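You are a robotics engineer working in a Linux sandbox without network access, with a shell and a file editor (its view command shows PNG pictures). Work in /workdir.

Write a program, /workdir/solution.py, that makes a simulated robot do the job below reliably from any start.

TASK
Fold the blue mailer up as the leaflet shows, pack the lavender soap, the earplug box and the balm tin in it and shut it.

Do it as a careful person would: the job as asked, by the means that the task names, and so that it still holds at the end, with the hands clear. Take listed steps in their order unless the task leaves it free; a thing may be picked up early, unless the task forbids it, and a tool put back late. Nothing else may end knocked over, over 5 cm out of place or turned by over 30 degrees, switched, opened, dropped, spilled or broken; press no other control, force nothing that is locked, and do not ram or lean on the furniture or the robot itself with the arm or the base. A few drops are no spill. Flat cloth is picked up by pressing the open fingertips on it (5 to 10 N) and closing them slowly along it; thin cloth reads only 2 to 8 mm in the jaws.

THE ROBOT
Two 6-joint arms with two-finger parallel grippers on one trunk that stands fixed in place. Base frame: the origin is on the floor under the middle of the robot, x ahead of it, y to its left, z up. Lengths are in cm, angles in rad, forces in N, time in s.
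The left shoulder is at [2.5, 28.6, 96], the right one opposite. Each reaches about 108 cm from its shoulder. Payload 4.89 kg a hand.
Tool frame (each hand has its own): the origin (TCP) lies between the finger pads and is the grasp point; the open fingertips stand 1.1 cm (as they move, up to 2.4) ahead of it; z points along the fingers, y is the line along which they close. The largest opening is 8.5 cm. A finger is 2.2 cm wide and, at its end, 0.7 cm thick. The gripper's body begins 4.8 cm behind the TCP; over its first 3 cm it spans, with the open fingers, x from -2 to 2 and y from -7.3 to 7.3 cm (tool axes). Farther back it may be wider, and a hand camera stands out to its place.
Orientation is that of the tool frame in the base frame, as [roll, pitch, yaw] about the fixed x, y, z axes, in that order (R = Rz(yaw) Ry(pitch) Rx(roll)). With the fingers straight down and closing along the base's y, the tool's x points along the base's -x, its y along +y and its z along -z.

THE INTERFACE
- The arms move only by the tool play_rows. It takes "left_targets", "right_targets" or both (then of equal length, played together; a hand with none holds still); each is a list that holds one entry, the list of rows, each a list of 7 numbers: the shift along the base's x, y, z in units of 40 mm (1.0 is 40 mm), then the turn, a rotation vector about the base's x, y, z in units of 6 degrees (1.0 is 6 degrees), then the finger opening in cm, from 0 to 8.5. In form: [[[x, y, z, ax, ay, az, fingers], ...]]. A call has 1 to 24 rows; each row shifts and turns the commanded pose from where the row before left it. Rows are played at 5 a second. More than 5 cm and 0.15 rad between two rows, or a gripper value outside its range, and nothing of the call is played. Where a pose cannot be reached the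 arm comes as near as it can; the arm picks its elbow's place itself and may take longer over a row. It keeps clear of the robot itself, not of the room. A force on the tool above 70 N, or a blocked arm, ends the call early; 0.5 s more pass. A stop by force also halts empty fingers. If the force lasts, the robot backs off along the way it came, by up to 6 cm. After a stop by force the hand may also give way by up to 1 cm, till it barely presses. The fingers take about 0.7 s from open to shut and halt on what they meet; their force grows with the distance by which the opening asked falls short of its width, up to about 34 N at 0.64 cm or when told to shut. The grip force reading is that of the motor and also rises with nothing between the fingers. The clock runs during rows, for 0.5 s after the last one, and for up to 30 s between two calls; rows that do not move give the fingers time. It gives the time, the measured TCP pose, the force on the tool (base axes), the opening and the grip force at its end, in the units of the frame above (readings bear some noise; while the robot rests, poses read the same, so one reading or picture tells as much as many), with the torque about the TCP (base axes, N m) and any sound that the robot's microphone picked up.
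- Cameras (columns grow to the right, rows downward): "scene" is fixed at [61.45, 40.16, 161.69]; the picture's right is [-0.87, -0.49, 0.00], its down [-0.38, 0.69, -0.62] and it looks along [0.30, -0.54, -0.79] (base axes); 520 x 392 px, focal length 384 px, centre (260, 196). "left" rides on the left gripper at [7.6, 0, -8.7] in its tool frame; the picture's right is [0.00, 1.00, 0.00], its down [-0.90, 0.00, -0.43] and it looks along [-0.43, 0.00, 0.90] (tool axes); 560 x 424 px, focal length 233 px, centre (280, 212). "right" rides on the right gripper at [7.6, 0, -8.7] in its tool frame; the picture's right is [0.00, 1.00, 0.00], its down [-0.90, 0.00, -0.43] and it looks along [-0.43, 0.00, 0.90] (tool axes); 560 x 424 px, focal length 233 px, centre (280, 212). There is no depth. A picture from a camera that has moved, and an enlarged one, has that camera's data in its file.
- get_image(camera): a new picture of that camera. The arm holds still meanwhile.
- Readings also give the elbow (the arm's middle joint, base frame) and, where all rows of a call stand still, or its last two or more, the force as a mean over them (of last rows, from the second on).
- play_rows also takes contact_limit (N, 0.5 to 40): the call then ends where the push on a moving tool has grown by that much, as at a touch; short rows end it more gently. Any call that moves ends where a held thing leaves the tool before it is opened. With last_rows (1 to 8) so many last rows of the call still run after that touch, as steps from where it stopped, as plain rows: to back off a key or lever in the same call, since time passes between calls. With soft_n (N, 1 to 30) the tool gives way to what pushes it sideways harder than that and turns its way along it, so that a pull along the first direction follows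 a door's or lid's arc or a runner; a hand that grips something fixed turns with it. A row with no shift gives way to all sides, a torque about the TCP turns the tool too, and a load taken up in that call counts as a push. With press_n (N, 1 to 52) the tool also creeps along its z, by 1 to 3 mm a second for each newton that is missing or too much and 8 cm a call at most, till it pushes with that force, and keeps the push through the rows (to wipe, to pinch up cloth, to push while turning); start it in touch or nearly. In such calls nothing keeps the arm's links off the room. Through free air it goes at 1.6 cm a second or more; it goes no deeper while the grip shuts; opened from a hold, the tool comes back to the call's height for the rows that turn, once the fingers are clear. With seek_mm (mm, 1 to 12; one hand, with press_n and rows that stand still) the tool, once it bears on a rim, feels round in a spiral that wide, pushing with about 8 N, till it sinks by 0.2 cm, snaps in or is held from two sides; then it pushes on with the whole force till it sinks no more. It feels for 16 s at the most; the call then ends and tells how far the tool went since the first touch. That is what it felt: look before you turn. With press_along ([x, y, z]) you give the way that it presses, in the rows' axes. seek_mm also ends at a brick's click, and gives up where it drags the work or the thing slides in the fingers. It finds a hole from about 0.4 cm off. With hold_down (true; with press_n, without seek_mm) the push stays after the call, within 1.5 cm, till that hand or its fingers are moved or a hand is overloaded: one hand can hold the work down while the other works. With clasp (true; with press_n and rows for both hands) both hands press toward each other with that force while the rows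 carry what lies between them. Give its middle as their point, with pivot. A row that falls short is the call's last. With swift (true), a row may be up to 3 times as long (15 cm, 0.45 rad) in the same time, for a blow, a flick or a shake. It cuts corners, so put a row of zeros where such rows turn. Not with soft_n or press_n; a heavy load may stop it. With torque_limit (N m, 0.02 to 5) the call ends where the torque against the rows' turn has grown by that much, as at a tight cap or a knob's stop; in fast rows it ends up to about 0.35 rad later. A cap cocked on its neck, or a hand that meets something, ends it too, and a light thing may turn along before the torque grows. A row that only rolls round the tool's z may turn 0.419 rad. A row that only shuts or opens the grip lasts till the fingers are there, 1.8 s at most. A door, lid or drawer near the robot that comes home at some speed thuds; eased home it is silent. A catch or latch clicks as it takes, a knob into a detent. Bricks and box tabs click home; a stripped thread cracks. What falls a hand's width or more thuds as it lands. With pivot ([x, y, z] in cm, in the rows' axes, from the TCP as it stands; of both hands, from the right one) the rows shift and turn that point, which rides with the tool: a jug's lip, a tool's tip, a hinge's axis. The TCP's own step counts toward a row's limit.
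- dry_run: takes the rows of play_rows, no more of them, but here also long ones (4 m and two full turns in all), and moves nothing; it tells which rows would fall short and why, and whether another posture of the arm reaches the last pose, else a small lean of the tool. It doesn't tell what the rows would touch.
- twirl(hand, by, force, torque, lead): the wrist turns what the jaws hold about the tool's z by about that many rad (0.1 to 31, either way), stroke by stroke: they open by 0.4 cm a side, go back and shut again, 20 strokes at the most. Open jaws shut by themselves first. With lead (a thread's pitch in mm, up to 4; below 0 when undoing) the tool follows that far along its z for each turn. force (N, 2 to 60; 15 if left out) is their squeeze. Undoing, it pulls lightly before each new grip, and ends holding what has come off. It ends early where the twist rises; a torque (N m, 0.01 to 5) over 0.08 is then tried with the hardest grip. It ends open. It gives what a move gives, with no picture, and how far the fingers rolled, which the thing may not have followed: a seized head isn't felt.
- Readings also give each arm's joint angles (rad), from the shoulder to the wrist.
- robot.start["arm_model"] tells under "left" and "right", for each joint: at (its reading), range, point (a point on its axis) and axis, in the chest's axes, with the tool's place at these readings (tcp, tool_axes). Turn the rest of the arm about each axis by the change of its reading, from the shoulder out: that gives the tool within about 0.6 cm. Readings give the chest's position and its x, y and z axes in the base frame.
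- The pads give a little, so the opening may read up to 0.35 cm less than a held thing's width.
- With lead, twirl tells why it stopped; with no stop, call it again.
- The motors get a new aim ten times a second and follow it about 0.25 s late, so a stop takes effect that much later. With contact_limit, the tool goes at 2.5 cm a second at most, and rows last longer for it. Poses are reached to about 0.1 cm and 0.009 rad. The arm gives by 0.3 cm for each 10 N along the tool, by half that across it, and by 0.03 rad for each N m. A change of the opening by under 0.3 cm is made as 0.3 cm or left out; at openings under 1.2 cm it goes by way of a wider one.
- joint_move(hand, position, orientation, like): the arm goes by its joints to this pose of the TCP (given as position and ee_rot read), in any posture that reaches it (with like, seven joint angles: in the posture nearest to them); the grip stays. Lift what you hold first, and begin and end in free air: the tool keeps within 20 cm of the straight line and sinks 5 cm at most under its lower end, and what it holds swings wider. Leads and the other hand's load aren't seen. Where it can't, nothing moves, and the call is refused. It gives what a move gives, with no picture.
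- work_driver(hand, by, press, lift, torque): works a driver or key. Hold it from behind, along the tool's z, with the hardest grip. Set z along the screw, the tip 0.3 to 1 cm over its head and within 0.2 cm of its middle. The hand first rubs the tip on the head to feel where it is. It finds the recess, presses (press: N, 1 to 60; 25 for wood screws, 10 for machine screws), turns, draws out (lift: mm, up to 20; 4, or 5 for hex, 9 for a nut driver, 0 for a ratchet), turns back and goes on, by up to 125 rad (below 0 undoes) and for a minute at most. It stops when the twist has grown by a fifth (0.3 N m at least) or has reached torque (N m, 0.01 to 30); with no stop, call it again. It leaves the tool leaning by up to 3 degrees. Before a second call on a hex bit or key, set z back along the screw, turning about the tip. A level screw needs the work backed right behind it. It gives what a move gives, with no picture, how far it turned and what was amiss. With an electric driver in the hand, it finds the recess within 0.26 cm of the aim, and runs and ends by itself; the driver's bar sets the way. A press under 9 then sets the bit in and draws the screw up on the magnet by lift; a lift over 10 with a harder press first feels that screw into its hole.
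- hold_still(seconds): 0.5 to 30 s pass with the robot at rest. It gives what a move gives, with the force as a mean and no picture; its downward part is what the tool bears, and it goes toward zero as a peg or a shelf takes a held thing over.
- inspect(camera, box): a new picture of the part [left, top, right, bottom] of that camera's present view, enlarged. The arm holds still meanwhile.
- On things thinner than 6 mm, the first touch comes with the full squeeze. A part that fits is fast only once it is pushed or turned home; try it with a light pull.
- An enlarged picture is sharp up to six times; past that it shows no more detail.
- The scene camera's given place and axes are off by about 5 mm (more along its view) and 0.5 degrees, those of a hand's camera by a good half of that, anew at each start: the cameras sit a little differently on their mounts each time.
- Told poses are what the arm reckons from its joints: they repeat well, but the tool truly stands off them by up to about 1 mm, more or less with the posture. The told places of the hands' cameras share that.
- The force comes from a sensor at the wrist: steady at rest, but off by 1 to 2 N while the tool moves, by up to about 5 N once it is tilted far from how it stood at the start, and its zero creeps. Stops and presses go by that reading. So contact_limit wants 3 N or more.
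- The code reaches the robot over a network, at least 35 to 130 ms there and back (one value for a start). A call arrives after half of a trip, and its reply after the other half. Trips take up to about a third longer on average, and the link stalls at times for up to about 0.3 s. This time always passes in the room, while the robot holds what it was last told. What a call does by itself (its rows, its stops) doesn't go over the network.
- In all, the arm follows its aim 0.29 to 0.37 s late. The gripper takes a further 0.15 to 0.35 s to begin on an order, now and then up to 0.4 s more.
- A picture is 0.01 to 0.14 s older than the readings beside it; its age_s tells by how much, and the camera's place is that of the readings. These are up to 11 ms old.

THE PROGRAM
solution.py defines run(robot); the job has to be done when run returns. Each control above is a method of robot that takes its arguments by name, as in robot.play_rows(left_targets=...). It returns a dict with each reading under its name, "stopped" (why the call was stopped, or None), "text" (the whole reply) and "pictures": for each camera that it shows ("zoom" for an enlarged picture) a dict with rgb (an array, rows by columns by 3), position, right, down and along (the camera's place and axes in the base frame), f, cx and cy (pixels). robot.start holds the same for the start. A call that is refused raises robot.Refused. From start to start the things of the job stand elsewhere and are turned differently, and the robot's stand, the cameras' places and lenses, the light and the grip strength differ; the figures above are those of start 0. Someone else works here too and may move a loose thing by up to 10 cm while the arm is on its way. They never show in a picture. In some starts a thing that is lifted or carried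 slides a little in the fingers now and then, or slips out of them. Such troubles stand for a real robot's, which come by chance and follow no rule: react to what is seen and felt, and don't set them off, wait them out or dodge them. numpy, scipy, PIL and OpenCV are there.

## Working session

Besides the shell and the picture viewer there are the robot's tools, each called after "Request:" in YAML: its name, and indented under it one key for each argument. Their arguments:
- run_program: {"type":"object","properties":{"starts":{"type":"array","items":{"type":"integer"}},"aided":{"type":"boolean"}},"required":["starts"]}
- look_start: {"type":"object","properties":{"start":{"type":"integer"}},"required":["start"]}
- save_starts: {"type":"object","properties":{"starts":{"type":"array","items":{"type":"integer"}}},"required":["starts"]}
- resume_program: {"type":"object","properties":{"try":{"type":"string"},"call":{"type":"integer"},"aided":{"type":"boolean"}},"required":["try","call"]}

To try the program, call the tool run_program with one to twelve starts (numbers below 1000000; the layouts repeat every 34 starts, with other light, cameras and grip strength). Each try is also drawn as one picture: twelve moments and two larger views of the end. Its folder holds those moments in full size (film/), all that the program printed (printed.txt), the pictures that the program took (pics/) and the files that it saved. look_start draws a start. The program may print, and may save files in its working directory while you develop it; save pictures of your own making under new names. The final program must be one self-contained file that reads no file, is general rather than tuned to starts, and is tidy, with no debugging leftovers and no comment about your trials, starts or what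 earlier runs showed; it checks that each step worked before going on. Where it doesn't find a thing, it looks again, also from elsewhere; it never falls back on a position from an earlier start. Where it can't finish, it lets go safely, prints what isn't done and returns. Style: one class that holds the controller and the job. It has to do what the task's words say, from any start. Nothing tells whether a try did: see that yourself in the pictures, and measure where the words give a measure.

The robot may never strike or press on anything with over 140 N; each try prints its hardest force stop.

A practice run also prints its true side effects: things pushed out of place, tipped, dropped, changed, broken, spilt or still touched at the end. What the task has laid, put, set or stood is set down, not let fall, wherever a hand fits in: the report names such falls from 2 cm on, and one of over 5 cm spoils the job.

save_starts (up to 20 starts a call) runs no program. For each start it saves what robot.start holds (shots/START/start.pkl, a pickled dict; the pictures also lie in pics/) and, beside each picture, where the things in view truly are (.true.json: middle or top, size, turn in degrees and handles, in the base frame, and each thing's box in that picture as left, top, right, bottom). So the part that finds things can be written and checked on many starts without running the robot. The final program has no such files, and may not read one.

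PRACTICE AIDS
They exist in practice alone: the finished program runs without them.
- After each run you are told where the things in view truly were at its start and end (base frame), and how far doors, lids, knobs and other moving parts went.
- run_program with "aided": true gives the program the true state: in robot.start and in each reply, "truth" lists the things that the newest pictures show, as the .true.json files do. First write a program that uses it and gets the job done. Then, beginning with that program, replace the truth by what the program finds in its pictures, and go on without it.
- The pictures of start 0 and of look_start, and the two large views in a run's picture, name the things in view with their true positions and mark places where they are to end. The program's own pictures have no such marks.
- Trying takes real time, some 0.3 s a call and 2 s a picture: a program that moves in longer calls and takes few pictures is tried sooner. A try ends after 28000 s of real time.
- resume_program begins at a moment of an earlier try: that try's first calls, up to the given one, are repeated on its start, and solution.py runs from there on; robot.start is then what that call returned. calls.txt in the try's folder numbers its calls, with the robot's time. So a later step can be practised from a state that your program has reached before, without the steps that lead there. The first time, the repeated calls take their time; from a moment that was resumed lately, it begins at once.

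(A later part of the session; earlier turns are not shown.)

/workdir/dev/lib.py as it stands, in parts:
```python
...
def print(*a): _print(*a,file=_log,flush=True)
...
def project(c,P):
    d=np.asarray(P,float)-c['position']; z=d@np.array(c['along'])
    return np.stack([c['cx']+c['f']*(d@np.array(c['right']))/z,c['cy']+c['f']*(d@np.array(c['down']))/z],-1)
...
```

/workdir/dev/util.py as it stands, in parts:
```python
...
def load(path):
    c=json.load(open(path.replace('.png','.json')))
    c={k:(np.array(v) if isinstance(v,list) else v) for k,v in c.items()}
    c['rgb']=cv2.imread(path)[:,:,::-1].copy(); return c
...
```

View /workdir/view/a.png

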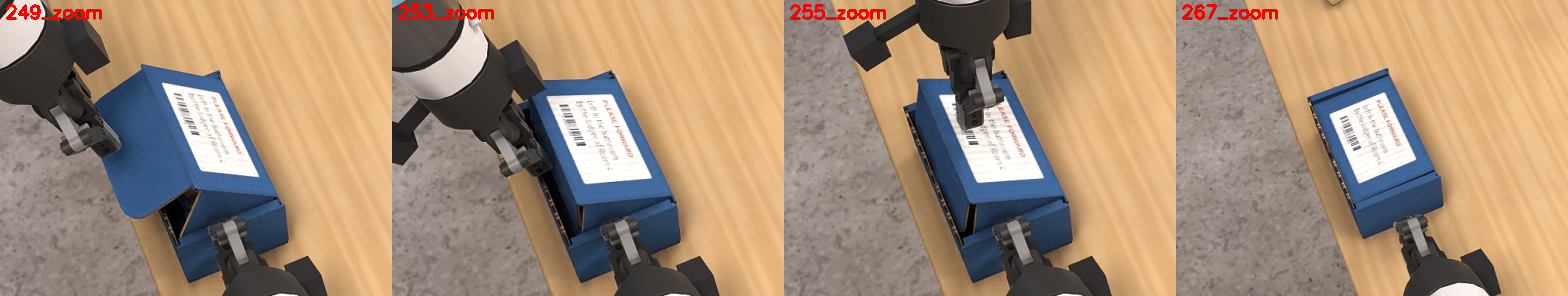

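```bash
cd /workdir
cp dev/steps.py dev/steps_v1.py; cat dev/util.py; python3 - <<'EOF'
import json,glob,pickle,numpy as np
np.set_printoptions(precision=1,suppress=True,linewidth=200)
for n in range(34):
    T={}
    for f in glob.glob(f'/workdir/shots/{n}/**/*.true.json',recursive=True):
        j=json.load(open(f)); j=j if isinstance(j,list) else j['things']
        for t in j: T[t['name']]=t
    st=pickle.load(open(f'/workdir/shots/{n}/start.pkl','rb'))
    g=lambda k:('%5.1f %5.1f %4.0f'%(*T[k]['centre'][:2],T[k]['yaw'])) if k in T else '       -        '
    print('%2d'%n,g('blue mailer'),'| long',g('long cork mat'),'| small',g('small cork mat'),'| soap',g('lavender soap'),'| ear',g('earplug box'),'| z',T['blue mailer']['centre'][2] if 'blue mailer' in T else '',np.array(st['left_position']),np.array(st['right_position']))
print(set(T))
EOF
```

```text
import json, cv2, numpy as np, glob, sys
def load(path):
    c=json.load(open(path.replace('.png','.json')))
    c={k:(np.array(v) if isinstance(v,list) else v) for k,v in c.items()}
    c['rgb']=cv2.imread(path)[:,:,::-1].copy(); return c
def project(c,P):
    d=np.asarray(P,float)-c['position']; z=d@c['along']
    return np.stack([c['cx']+c['f']*(d@c['right'])/z,c['cy']+c['f']*(d@c['down'])/z],-1)
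def tile(paths,out,cols=3,w=560,h=424):
    ims=[]
    for p in paths:
        im=cv2.resize(cv2.imread(p),(w,h),interpolation=cv2.INTER_AREA)
        cv2.putText(im,p.split('/')[-1][:-4],(5,18),cv2.FONT_HERSHEY_SIMPLEX,0.6,(0,0,255),2); ims.append(im)
    while len(ims)%cols: ims.append(np.zeros_like(ims[0]))
    cv2.imwrite(out,np.vstack([np.hstack(ims[i:i+cols]) for i in range(0,len(ims),cols)]))
 0  73.2 -20.7  -59 | long  75.3  14.4 -162 | small        -         | soap  79.3  15.7  108 | ear  70.9  12.9  108 | z 74.1 [ 53.9  15.8 108. ] [ 54.6 -41.5 106.3]
 1  71.5  -6.0  -98 | long  73.2  30.3 -174 | small  87.3 -30.5  -15 | soap  77.3  30.8   96 | ear  68.6  29.8   96 | z 74.1 [ 51.1  23.1 104.4] [ 61.6 -23.4 103.4]
 2  72.2 -11.5  -84 | long  83.3  25.5 -116 | small  70.8 -44.2  -93 | soap  85.2  29.3  154 | ear  81.3  21.4  154 | z 74.1 [ 62.9  22.7 101.5] [ 59.1 -34.1 104.3]
 3  74.8  -8.2  -75 | long  69.5  21.7   17 | small  79.3 -50.1   54 | soap  65.5  20.4  -73 | ear  73.9  23.0  -73 | z 74.1 [ 52.3  20.1 100. ] [ 67.9 -31.2 104.6]
 4  73.1  -2.4  -81 | long  73.8  30.0  154 | small        -         | soap  77.5  28.1   64 | ear  69.7  32.0   64 | z 74.1 [ 59.4  24.  102. ] [ 61.5 -18.9 100.8]
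 5  72.2  -3.7  -68 | long  73.4  31.4  116 | small  80.3 -38.3  138 | soap  75.3  27.6   26 | ear  71.5  35.5   26 | z 74.1 [57.6 24.1 99. ] [ 64.8 -31.9 103.4]
 6  74.3   1.9 -124 | long  73.0  29.9  174 | small  69.8 -40.1   55 | soap  77.1  29.4   84 | ear  68.4  30.3   84 | z 74.1 [ 57.   28.8 108. ] [ 70.6 -31.3 101.3]
 7  72.3 -20.1  -65 | long        -         | small        -         | soap  91.8  12.3 -166 | ear  93.9   3.8 -166 | z 74.1 [ 65.5  13.7 102. ] [ 57.9 -41.9  98.2]
 8  71.5 -20.1  -79 | long  78.9  16.1 -127 | small        -         | soap  81.4  19.5  143 | ear  76.2  12.4  143 | z 74.1 [55.4  8.6 99.5] [ 57.9 -44.6 102.9]
 9  75.1 -15.3  -78 | long  80.8  16.3  178 | small  84.2 -56.5   72 | soap  85.0  16.2   88 | ear  76.2  16.4   88 | z 74.1 [ 60.6  22.2 104. ] [ 58.  -43.1  98.7]
10  75.1 -12.1 -134 | long  70.6  21.5  -94 | small  86.3 -49.8  163 | soap  70.9  25.7  176 | ear  70.3  16.9  176 | z 74.1 [ 59.   14.3 100.1] [ 70.7 -35.3 103.8]
11  72.5 -37.4  -41 | long        -         | small        -         | soap  74.5  -5.7  -17 | ear  77.1   2.7  -17 | z 74.1 [ 56.6  52.4 100.3] [ 45.2 -43.5 102.5]
12  74.0 -15.3  -60 | long  83.1  15.9 -135 | small  80.2 -53.5 -136 | soap  86.0  18.9  135 | ear  79.8  12.7  135 | z 74.1 [ 61.4  19.9 106.2] [ 67.5 -35.2 105.2]
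13  73.4   0.0 -113 | long  73.2  30.5  -12 | small  78.0 -41.7  -74 | soap  69.1  31.4 -102 | ear  77.7  29.6 -102 | z 74.1 [ 49.   27.3 108.2] [ 68.5 -31.6 104.9]
14  71.0  -6.0  -93 | long        -         | small  81.7 -36.9  -40 | soap  79.7  28.0  -24 | ear  83.2  36.0  -24 | z 74.1 [ 51.7  21.8 106. ] [ 67.  -31.6 107.4]
15  76.1 -18.8 -130 | long  81.2  16.2   66 | small  80.8 -51.5   56 | soap  79.5  12.4  -24 | ear  83.1  20.4  -24 | z 74.1 [55.  10.9 97.7] [ 57.2 -40.5 102.6]
16  74.2 -20.5 -125 | long        -         | small  89.6 -55.7   14 | soap  88.0  15.3 -161 | ear  90.9   7.0 -161 | z 74.1 [ 55.6   6.6 106.4] [ 66.8 -42.5 108.2]
17  74.7  -5.5  -74 | long        -         | small  80.4 -40.2   35 | soap  82.0  26.5  -94 | ear  90.7  25.9  -94 | z 74.1 [ 50.6  24.  105.6] [ 62.6 -32.  105. ]
18  70.0  -8.3  -91 | long  74.3  26.3  -75 | small  75.0 -44.2 -137 | soap  73.2  30.3 -165 | ear  75.4  21.8 -165 | z 74.1 [ 58.8  27.4 107.5] [ 68.  -33.3 103.7]
19  72.9  -3.0 -105 | long  77.2  30.5  141 | small        -         | soap  80.5  27.9   51 | ear  73.6  33.4   51 | z 74.1 [ 67.9  27.7 100.2] [ 53.7 -16.  107.8]
20  73.8  -1.8  -88 | long  75.5  29.9   17 | small  69.3 -37.4  -68 | soap  71.4  28.8  -73 | ear  79.9  31.3  -73 | z 74.1 [ 58.9  24.5 104.5] [ 52.5 -19.6 101.3]
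21  72.4 -20.4  -78 | long        -         | small  80.0 -53.2   45 | soap  92.8  18.7  120 | ear  85.2  14.4  120 | z 74.1 [ 58.2  15.  107.8] [ 67.9 -41.5 104.8]
22  73.7 -18.7  -82 | long        -         | small  85.5 -53.0  -16 | soap  81.4  11.9  -72 | ear  89.8  14.6  -72 | z 74.1 [ 54.3  13.7 107.9] [ 63.8 -45.6 105.4]
23  75.9 -14.5 -115 | long  73.1  14.8 -100 | small  75.3 -53.6   79 | soap  73.8  18.9  170 | ear  72.3  10.3  170 | z 74.1 [ 60.   19.8 107.2] [ 64.6 -41.6 106.8]
24  73.0 -18.8  -75 | long  84.2  15.5   49 | small        -         | soap  81.5  12.3  -41 | ear  87.3  18.9  -41 | z 74.1 [64.3 15.7 99.8] [ 55.2 -36.7 100.2]
25  74.0  -4.5  -84 | long  87.0  22.3   74 | small        -         | soap  85.8  18.3  -16 | ear  88.3  26.7  -16 | z 74.1 [ 62.9  20.2 104.5] [ 62.8 -21.7 107.5]
26  74.5 -19.3 -108 | long  86.4  16.2  161 | small        -         | soap  90.4  14.8   71 | ear  82.1  17.7   71 | z 74.1 [65.2 14.3 97.3] [ 53.7 -28.6 100.1]
27  74.0  -5.6  -89 | long        -         | small  67.6 -41.5  153 | soap  89.0  25.4  172 | ear  87.8  16.6  172 | z 74.1 [ 56.2  25.8 106.7] [ 63.7 -36.1 106.4]
28  75.6  -5.3 -118 | long  78.4  28.9  -18 | small  80.6 -36.1   50 | soap  74.4  30.2 -108 | ear  82.7  27.5 -108 | z 74.1 [ 61.6  27.3 104.1] [ 61.6 -30.6 105. ]
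29  70.0 -35.2 -111 | long        -         | small  72.2 -70.6  166 | soap  85.8  -8.3  -30 | ear  90.3  -0.7  -30 | z 74.1 [ 55.9   3.2 105.3] [ 60.4 -52.8  99. ]
30  75.1  -6.1 -112 | long        -         | small  71.3 -38.9   54 | soap  76.5  26.5   -4 | ear  77.2  35.3   -4 | z 74.1 [ 51.   23.1 107. ] [ 66.1 -31.5  99.3]
31  74.3   1.3  -72 | long  82.5  27.8    5 | small        -         | soap  78.3  27.4  -85 | ear  87.1  28.2  -85 | z 74.1 [ 51.9  21.3 103.9] [ 51.2 -22.9 106.8]
32  71.5 -18.6  -94 | long        -         | small        -         | soap  86.4  17.9  117 | ear  78.6  13.9  117 | z 74.1 [ 54.6  12.8 105.4] [ 64.8 -37.1 105.7]
33  74.3 -21.5  -76 | long        -         | small  88.9 -54.2  -43 | soap  94.7   8.9   71 | ear  86.3  11.7   71 | z 74.1 [54.9 10.8 99.6] [ 62.2 -46.6 107. ]
{'earplug box', 'blue mailer left outer wall', 'blue mailer inside', 'blue mailer front wall', 'small cork mat', 'blue mailer left inner wall', 'blue mailer right front ear', 'blue mailer left wall top', 'lavender soap', 'blue mailer right wall top', 'blue mailer left front ear', 'blue mailer left back ear', 'blue mailer right outer wall', 'balm tin', 'blue mailer', 'blue mailer right inner wall'}
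```

```bash
cd /workdir && ls shots/0 shots/0/pics 2>/dev/null | head -20; python3 - <<'EOF'
import sys,pickle,cv2,numpy as np
ims=[]
for n in range(34):
    st=pickle.load(open(f'/workdir/shots/{n}/start.pkl','rb'))
    im=cv2.resize(st['pictures']['left' if n!=11 else 'right']['rgb'][:,:,::-1],(280,212),interpolation=cv2.INTER_AREA).copy()
    cv2.putText(im,str(n),(5,18),cv2.FONT_HERSHEY_SIMPLEX,0.6,(0,0,255),2); ims.append(im)
ims+=[ims[0]*0]*2
cv2.imwrite('view/a.png',np.vstack([np.hstack(ims[i:i+6]) for i in range(0,36,6)]))
print({k:v for k,v in st['pictures']['left'].items() if k!='rgb'}, st.keys())
EOF
```

```text
shots/0:
pics
start.pkl

shots/0/pics:
000_left.json
000_left.png
000_left.true.json
000_right.json
000_right.png
000_right.true.json
000_scene.json
000_scene.png
000_scene.true.json
{'position': array([ 47.3 ,  10.89, 108.29]), 'right': array([-6.e-04,  1.e+00, -8.e-04]), 'down': array([9.038e-01, 9.000e-04, 4.279e-01]), 'along': array([ 4.279e-01, -4.000e-04, -9.038e-01]), 'f': 232.6, 'cx': 280.0, 'cy': 212.0, 'age_s': 0.042} dict_keys(['stopped', 'text', 't', 'left_position', 'left_ee_rot', 'left_ft_force', 'left_torque', 'left_gripper_width', 'left_grip_force', 'left_joint angles', 'left_elbow', 'right_position', 'right_ee_rot', 'right_ft_force', 'right_torque', 'right_gripper_width', 'right_grip_force', 'right_joint angles', 'right_elbow', 'chest position', 'chest axes', 'pictures', 'arm_model'])
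```

View /workdir/view/a.png

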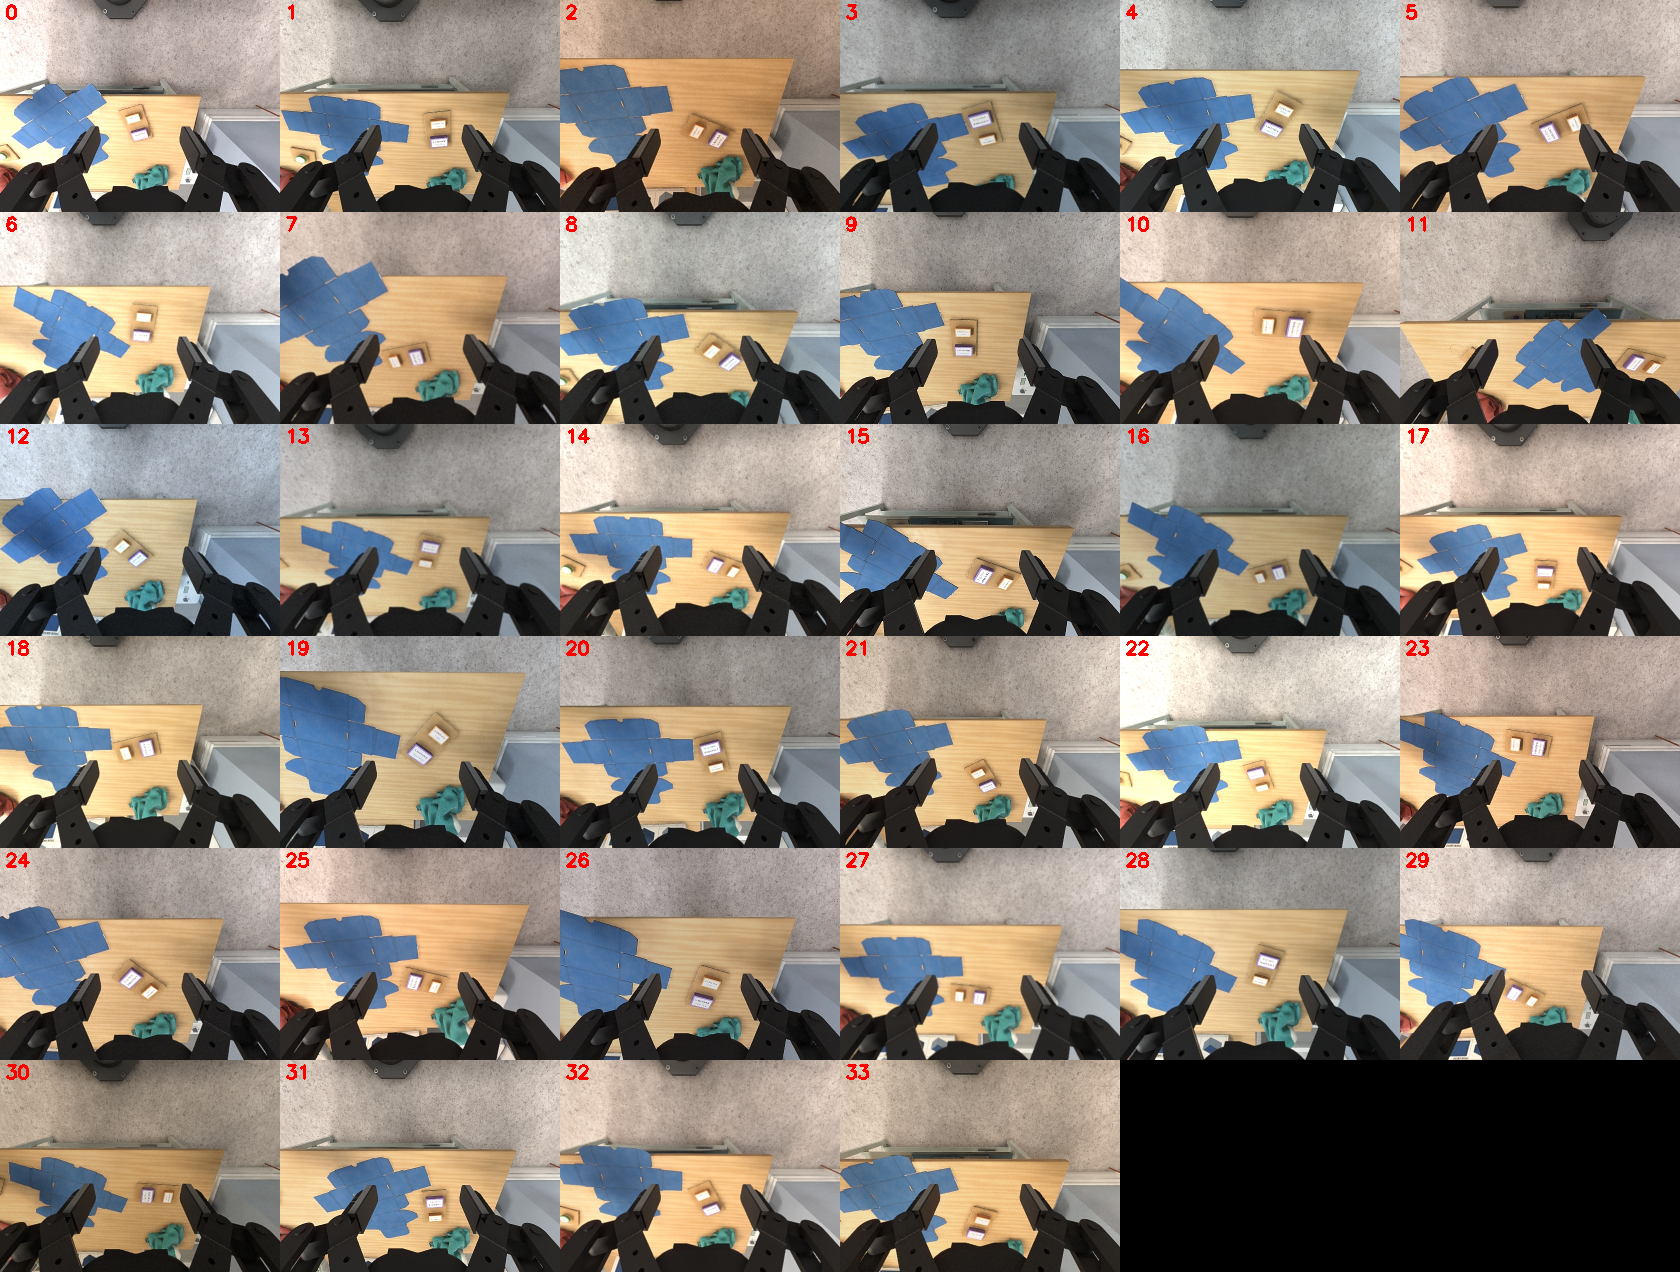

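```bash
cd /workdir && cat > dev/shots.py <<'EOF'
import json,glob,pickle,numpy as np
def load_start(n):
    T={}
    for f in glob.glob(f'/workdir/shots/{n}/pics/*.true.json'):
        j=json.load(open(f)); j=j if isinstance(j,list) else j['things']
        for t in j: T[t['name']]=t
    return pickle.load(open(f'/workdir/shots/{n}/start.pkl','rb')),T
EOF
python3 - <<'EOF'
import sys; sys.path.insert(0,'/workdir/dev')
from shots import *; from util import project; import cv2
np.set_printoptions(precision=2,suppress=True,linewidth=200)
def px(c,P):
    u,v=np.round(project(c,P)).astype(int).T; ok=(u>=0)&(u<560)&(v>=0)&(v<424); return c['rgb'][v[ok],u[ok]].astype(float)
lr=lambda x:np.array([np.log((x[2]+4)/(x[0]+4)),np.log((x[1]+4)/(x[0]+4))])
crops=[]
for n in range(34):
    st,T=load_start(n); c=st['pictures']['left' if n!=11 else 'right']; m=np.array(T['blue mailer']['centre'])
    g=np.mgrid[-4:5,-4:5].reshape(2,-1).T; G=np.c_[g,0*g[:,0]]
    card=np.median(px(c,m+G),0); floor=np.median(c['rgb'][20:60,200:360].reshape(-1,3),0); fing=np.median(c['rgb'][400:420,240:320].reshape(-1,3),0)
    a=c['rgb'].reshape(-1,3).astype(float); wood=np.median(a[(a[:,0]>1.35*a[:,2])&(a[:,0]>90)],0)
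    if n%2==0: print(n,card,lr(card),'floor',floor,lr(floor),'fing',fing,lr(fing),'wood',wood,lr(wood))
    if 'lavender soap' in T and n<18:
        p=project(c,(np.array(T['lavender soap']['centre'])+T['earplug box']['centre'])/2).astype(int)
        crops.append(cv2.resize(cv2.getRectSubPix(c['rgb'],(110,110),tuple(map(float,p))),(275,275),interpolation=cv2.INTER_CUBIC))
c=[]
for n in (1,2,3,5,12,13):
    st,T=load_start(n); cam=st['pictures']['right']; p=project(cam,T['balm tin']['centre']); crops.append(cv2.resize(cv2.getRectSubPix(cam['rgb'],(80,80),tuple(map(float,p))),(275,275),interpolation=cv2.INTER_CUBIC))
cv2.imwrite('view/a.png',np.vstack([np.hstack(crops[i:i+6]) for i in range(0,24,6)])[:,:,::-1])
EOF
```

```text
0 [101. 145. 201.] [0.67 0.35] floor [172. 159. 154.] [-0.11 -0.08] fing [34. 32. 32.] [-0.05 -0.05] wood [254. 217. 160.] [-0.45 -0.15]
2 [ 80. 107. 136.] [0.51 0.28] floor [165.5 140.  121. ] [-0.3  -0.16] fing [30. 24. 20.] [-0.35 -0.19] wood [186. 145. 109.] [-0.52 -0.24]
4 [ 66. 104. 153.] [0.81 0.43] floor [155. 158. 155.] [0.   0.02] fing [33. 35. 35.] [0.05 0.05] wood [221. 194. 143.] [-0.43 -0.13]
6 [103. 155. 214.] [0.71 0.4 ] floor [180. 174. 169.] [-0.06 -0.03] fing [38. 37. 37.] [-0.02 -0.02] wood [252. 215. 159.] [-0.45 -0.16]
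8 [ 82. 127. 177.] [0.74 0.42] floor [165. 164. 159.] [-0.04 -0.01] fing [29. 30. 29.] [0.   0.03] wood [225. 193. 139.] [-0.47 -0.15]
10 [ 84. 121. 164.] [0.65 0.35] floor [171. 155. 142.] [-0.18 -0.1 ] fing [34. 31. 29.] [-0.14 -0.08] wood [246. 195. 138.] [-0.57 -0.23]
12 [ 49.  85. 135.] [0.96 0.52] floor [153. 163. 172.] [0.11 0.06] fing [23. 26. 29.] [0.2  0.11] wood [202. 183. 144.] [-0.33 -0.1 ]
14 [ 90. 134. 180.] [0.67 0.38] floor [160. 149. 138.] [-0.14 -0.07] fing [32. 30. 29.] [-0.09 -0.06] wood [245. 200. 143.] [-0.53 -0.2 ]
16 [ 54.  89. 130.] [0.84 0.47] floor [117. 117. 114.] [-0.03  0.  ] fing [20. 22. 22.] [0.08 0.08] wood [180. 158. 118.] [-0.41 -0.13]
18 [ 92. 137. 181.] [0.66 0.38] floor [163. 154. 141.] [-0.14 -0.06] fing [34. 32. 30.] [-0.11 -0.05] wood [244. 204. 144.] [-0.52 -0.18]
20 [ 77. 117. 165.] [0.74 0.4 ] floor [142. 136. 130.] [-0.09 -0.04] fing [27. 27. 26.] [-0.03  0.  ] wood [212. 176. 127.] [-0.5  -0.18]
22 [101. 149. 201.] [0.67 0.38] floor [193. 185. 173.] [-0.11 -0.04] fing [37. 36. 35.] [-0.05 -0.02] wood [254. 227. 160.] [-0.45 -0.11]
24 [ 75. 111. 156.] [0.71 0.38] floor [164. 153. 147.] [-0.11 -0.07] fing [27. 26. 25.] [-0.07 -0.03] wood [218. 176. 126.] [-0.54 -0.21]
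26 [ 78. 117. 165.] [0.72 0.39] floor [158. 149. 147.] [-0.07 -0.06] fing [27. 25. 25.] [-0.07 -0.07] wood [198. 165. 122.] [-0.47 -0.18]
28 [ 80. 123. 174.] [0.75 0.41] floor [145. 142. 138.] [-0.05 -0.02] fing [28. 28. 27.] [-0.03  0.  ] wood [217. 184. 136.] [-0.46 -0.16]
30 [ 70.  92. 121.] [0.52 0.26] floor [121. 110.  97.] [-0.21 -0.09] fing [22. 20. 17.] [-0.21 -0.08] wood [189. 147.  95.] [-0.67 -0.25]
32 [ 69.  96. 129.] [0.6  0.31] floor [156. 141. 129.] [-0.18 -0.1 ] fing [31. 28. 26.] [-0.15 -0.09] wood [247. 196. 136.] [-0.58 -0.23]
```

View /workdir/view/a.png

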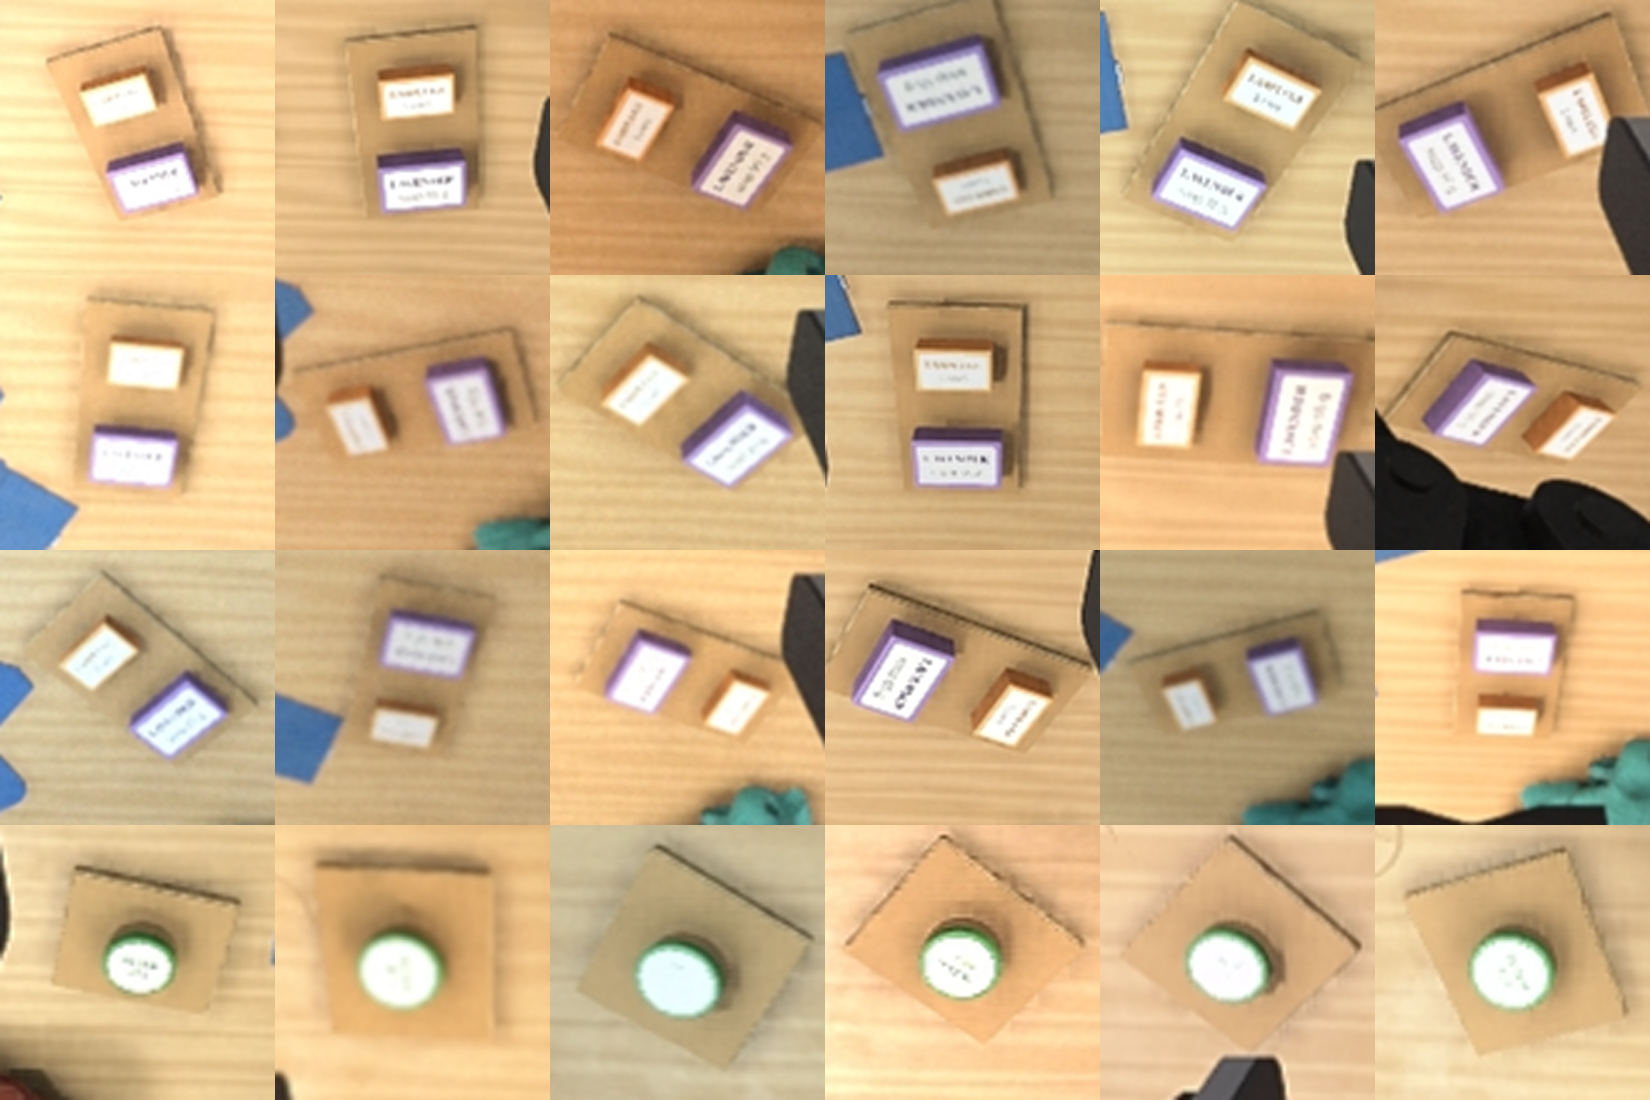

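```bash
cd /workdir && ls && ls dev && wc dev/*.py
```

```text
dev
pics
runs
shots
solution.py
start0
view
fake.py
lib.py
lib2.py
mk.sh
mosaic.py
p.sh
sheet.py
shots.py
steps.py
steps_v1.py
t.py
util.py
   25   104  1490 dev/fake.py
  112   418  6103 dev/lib.py
   86   374  5250 dev/lib2.py
   19    53  1067 dev/mosaic.py
   18    81  1024 dev/sheet.py
    7    24   305 dev/shots.py
  180   558 12302 dev/steps.py
  180   558 12302 dev/steps_v1.py
   10    48   612 dev/t.py
   15    47   806 dev/util.py
  652  2265 41261 total
```

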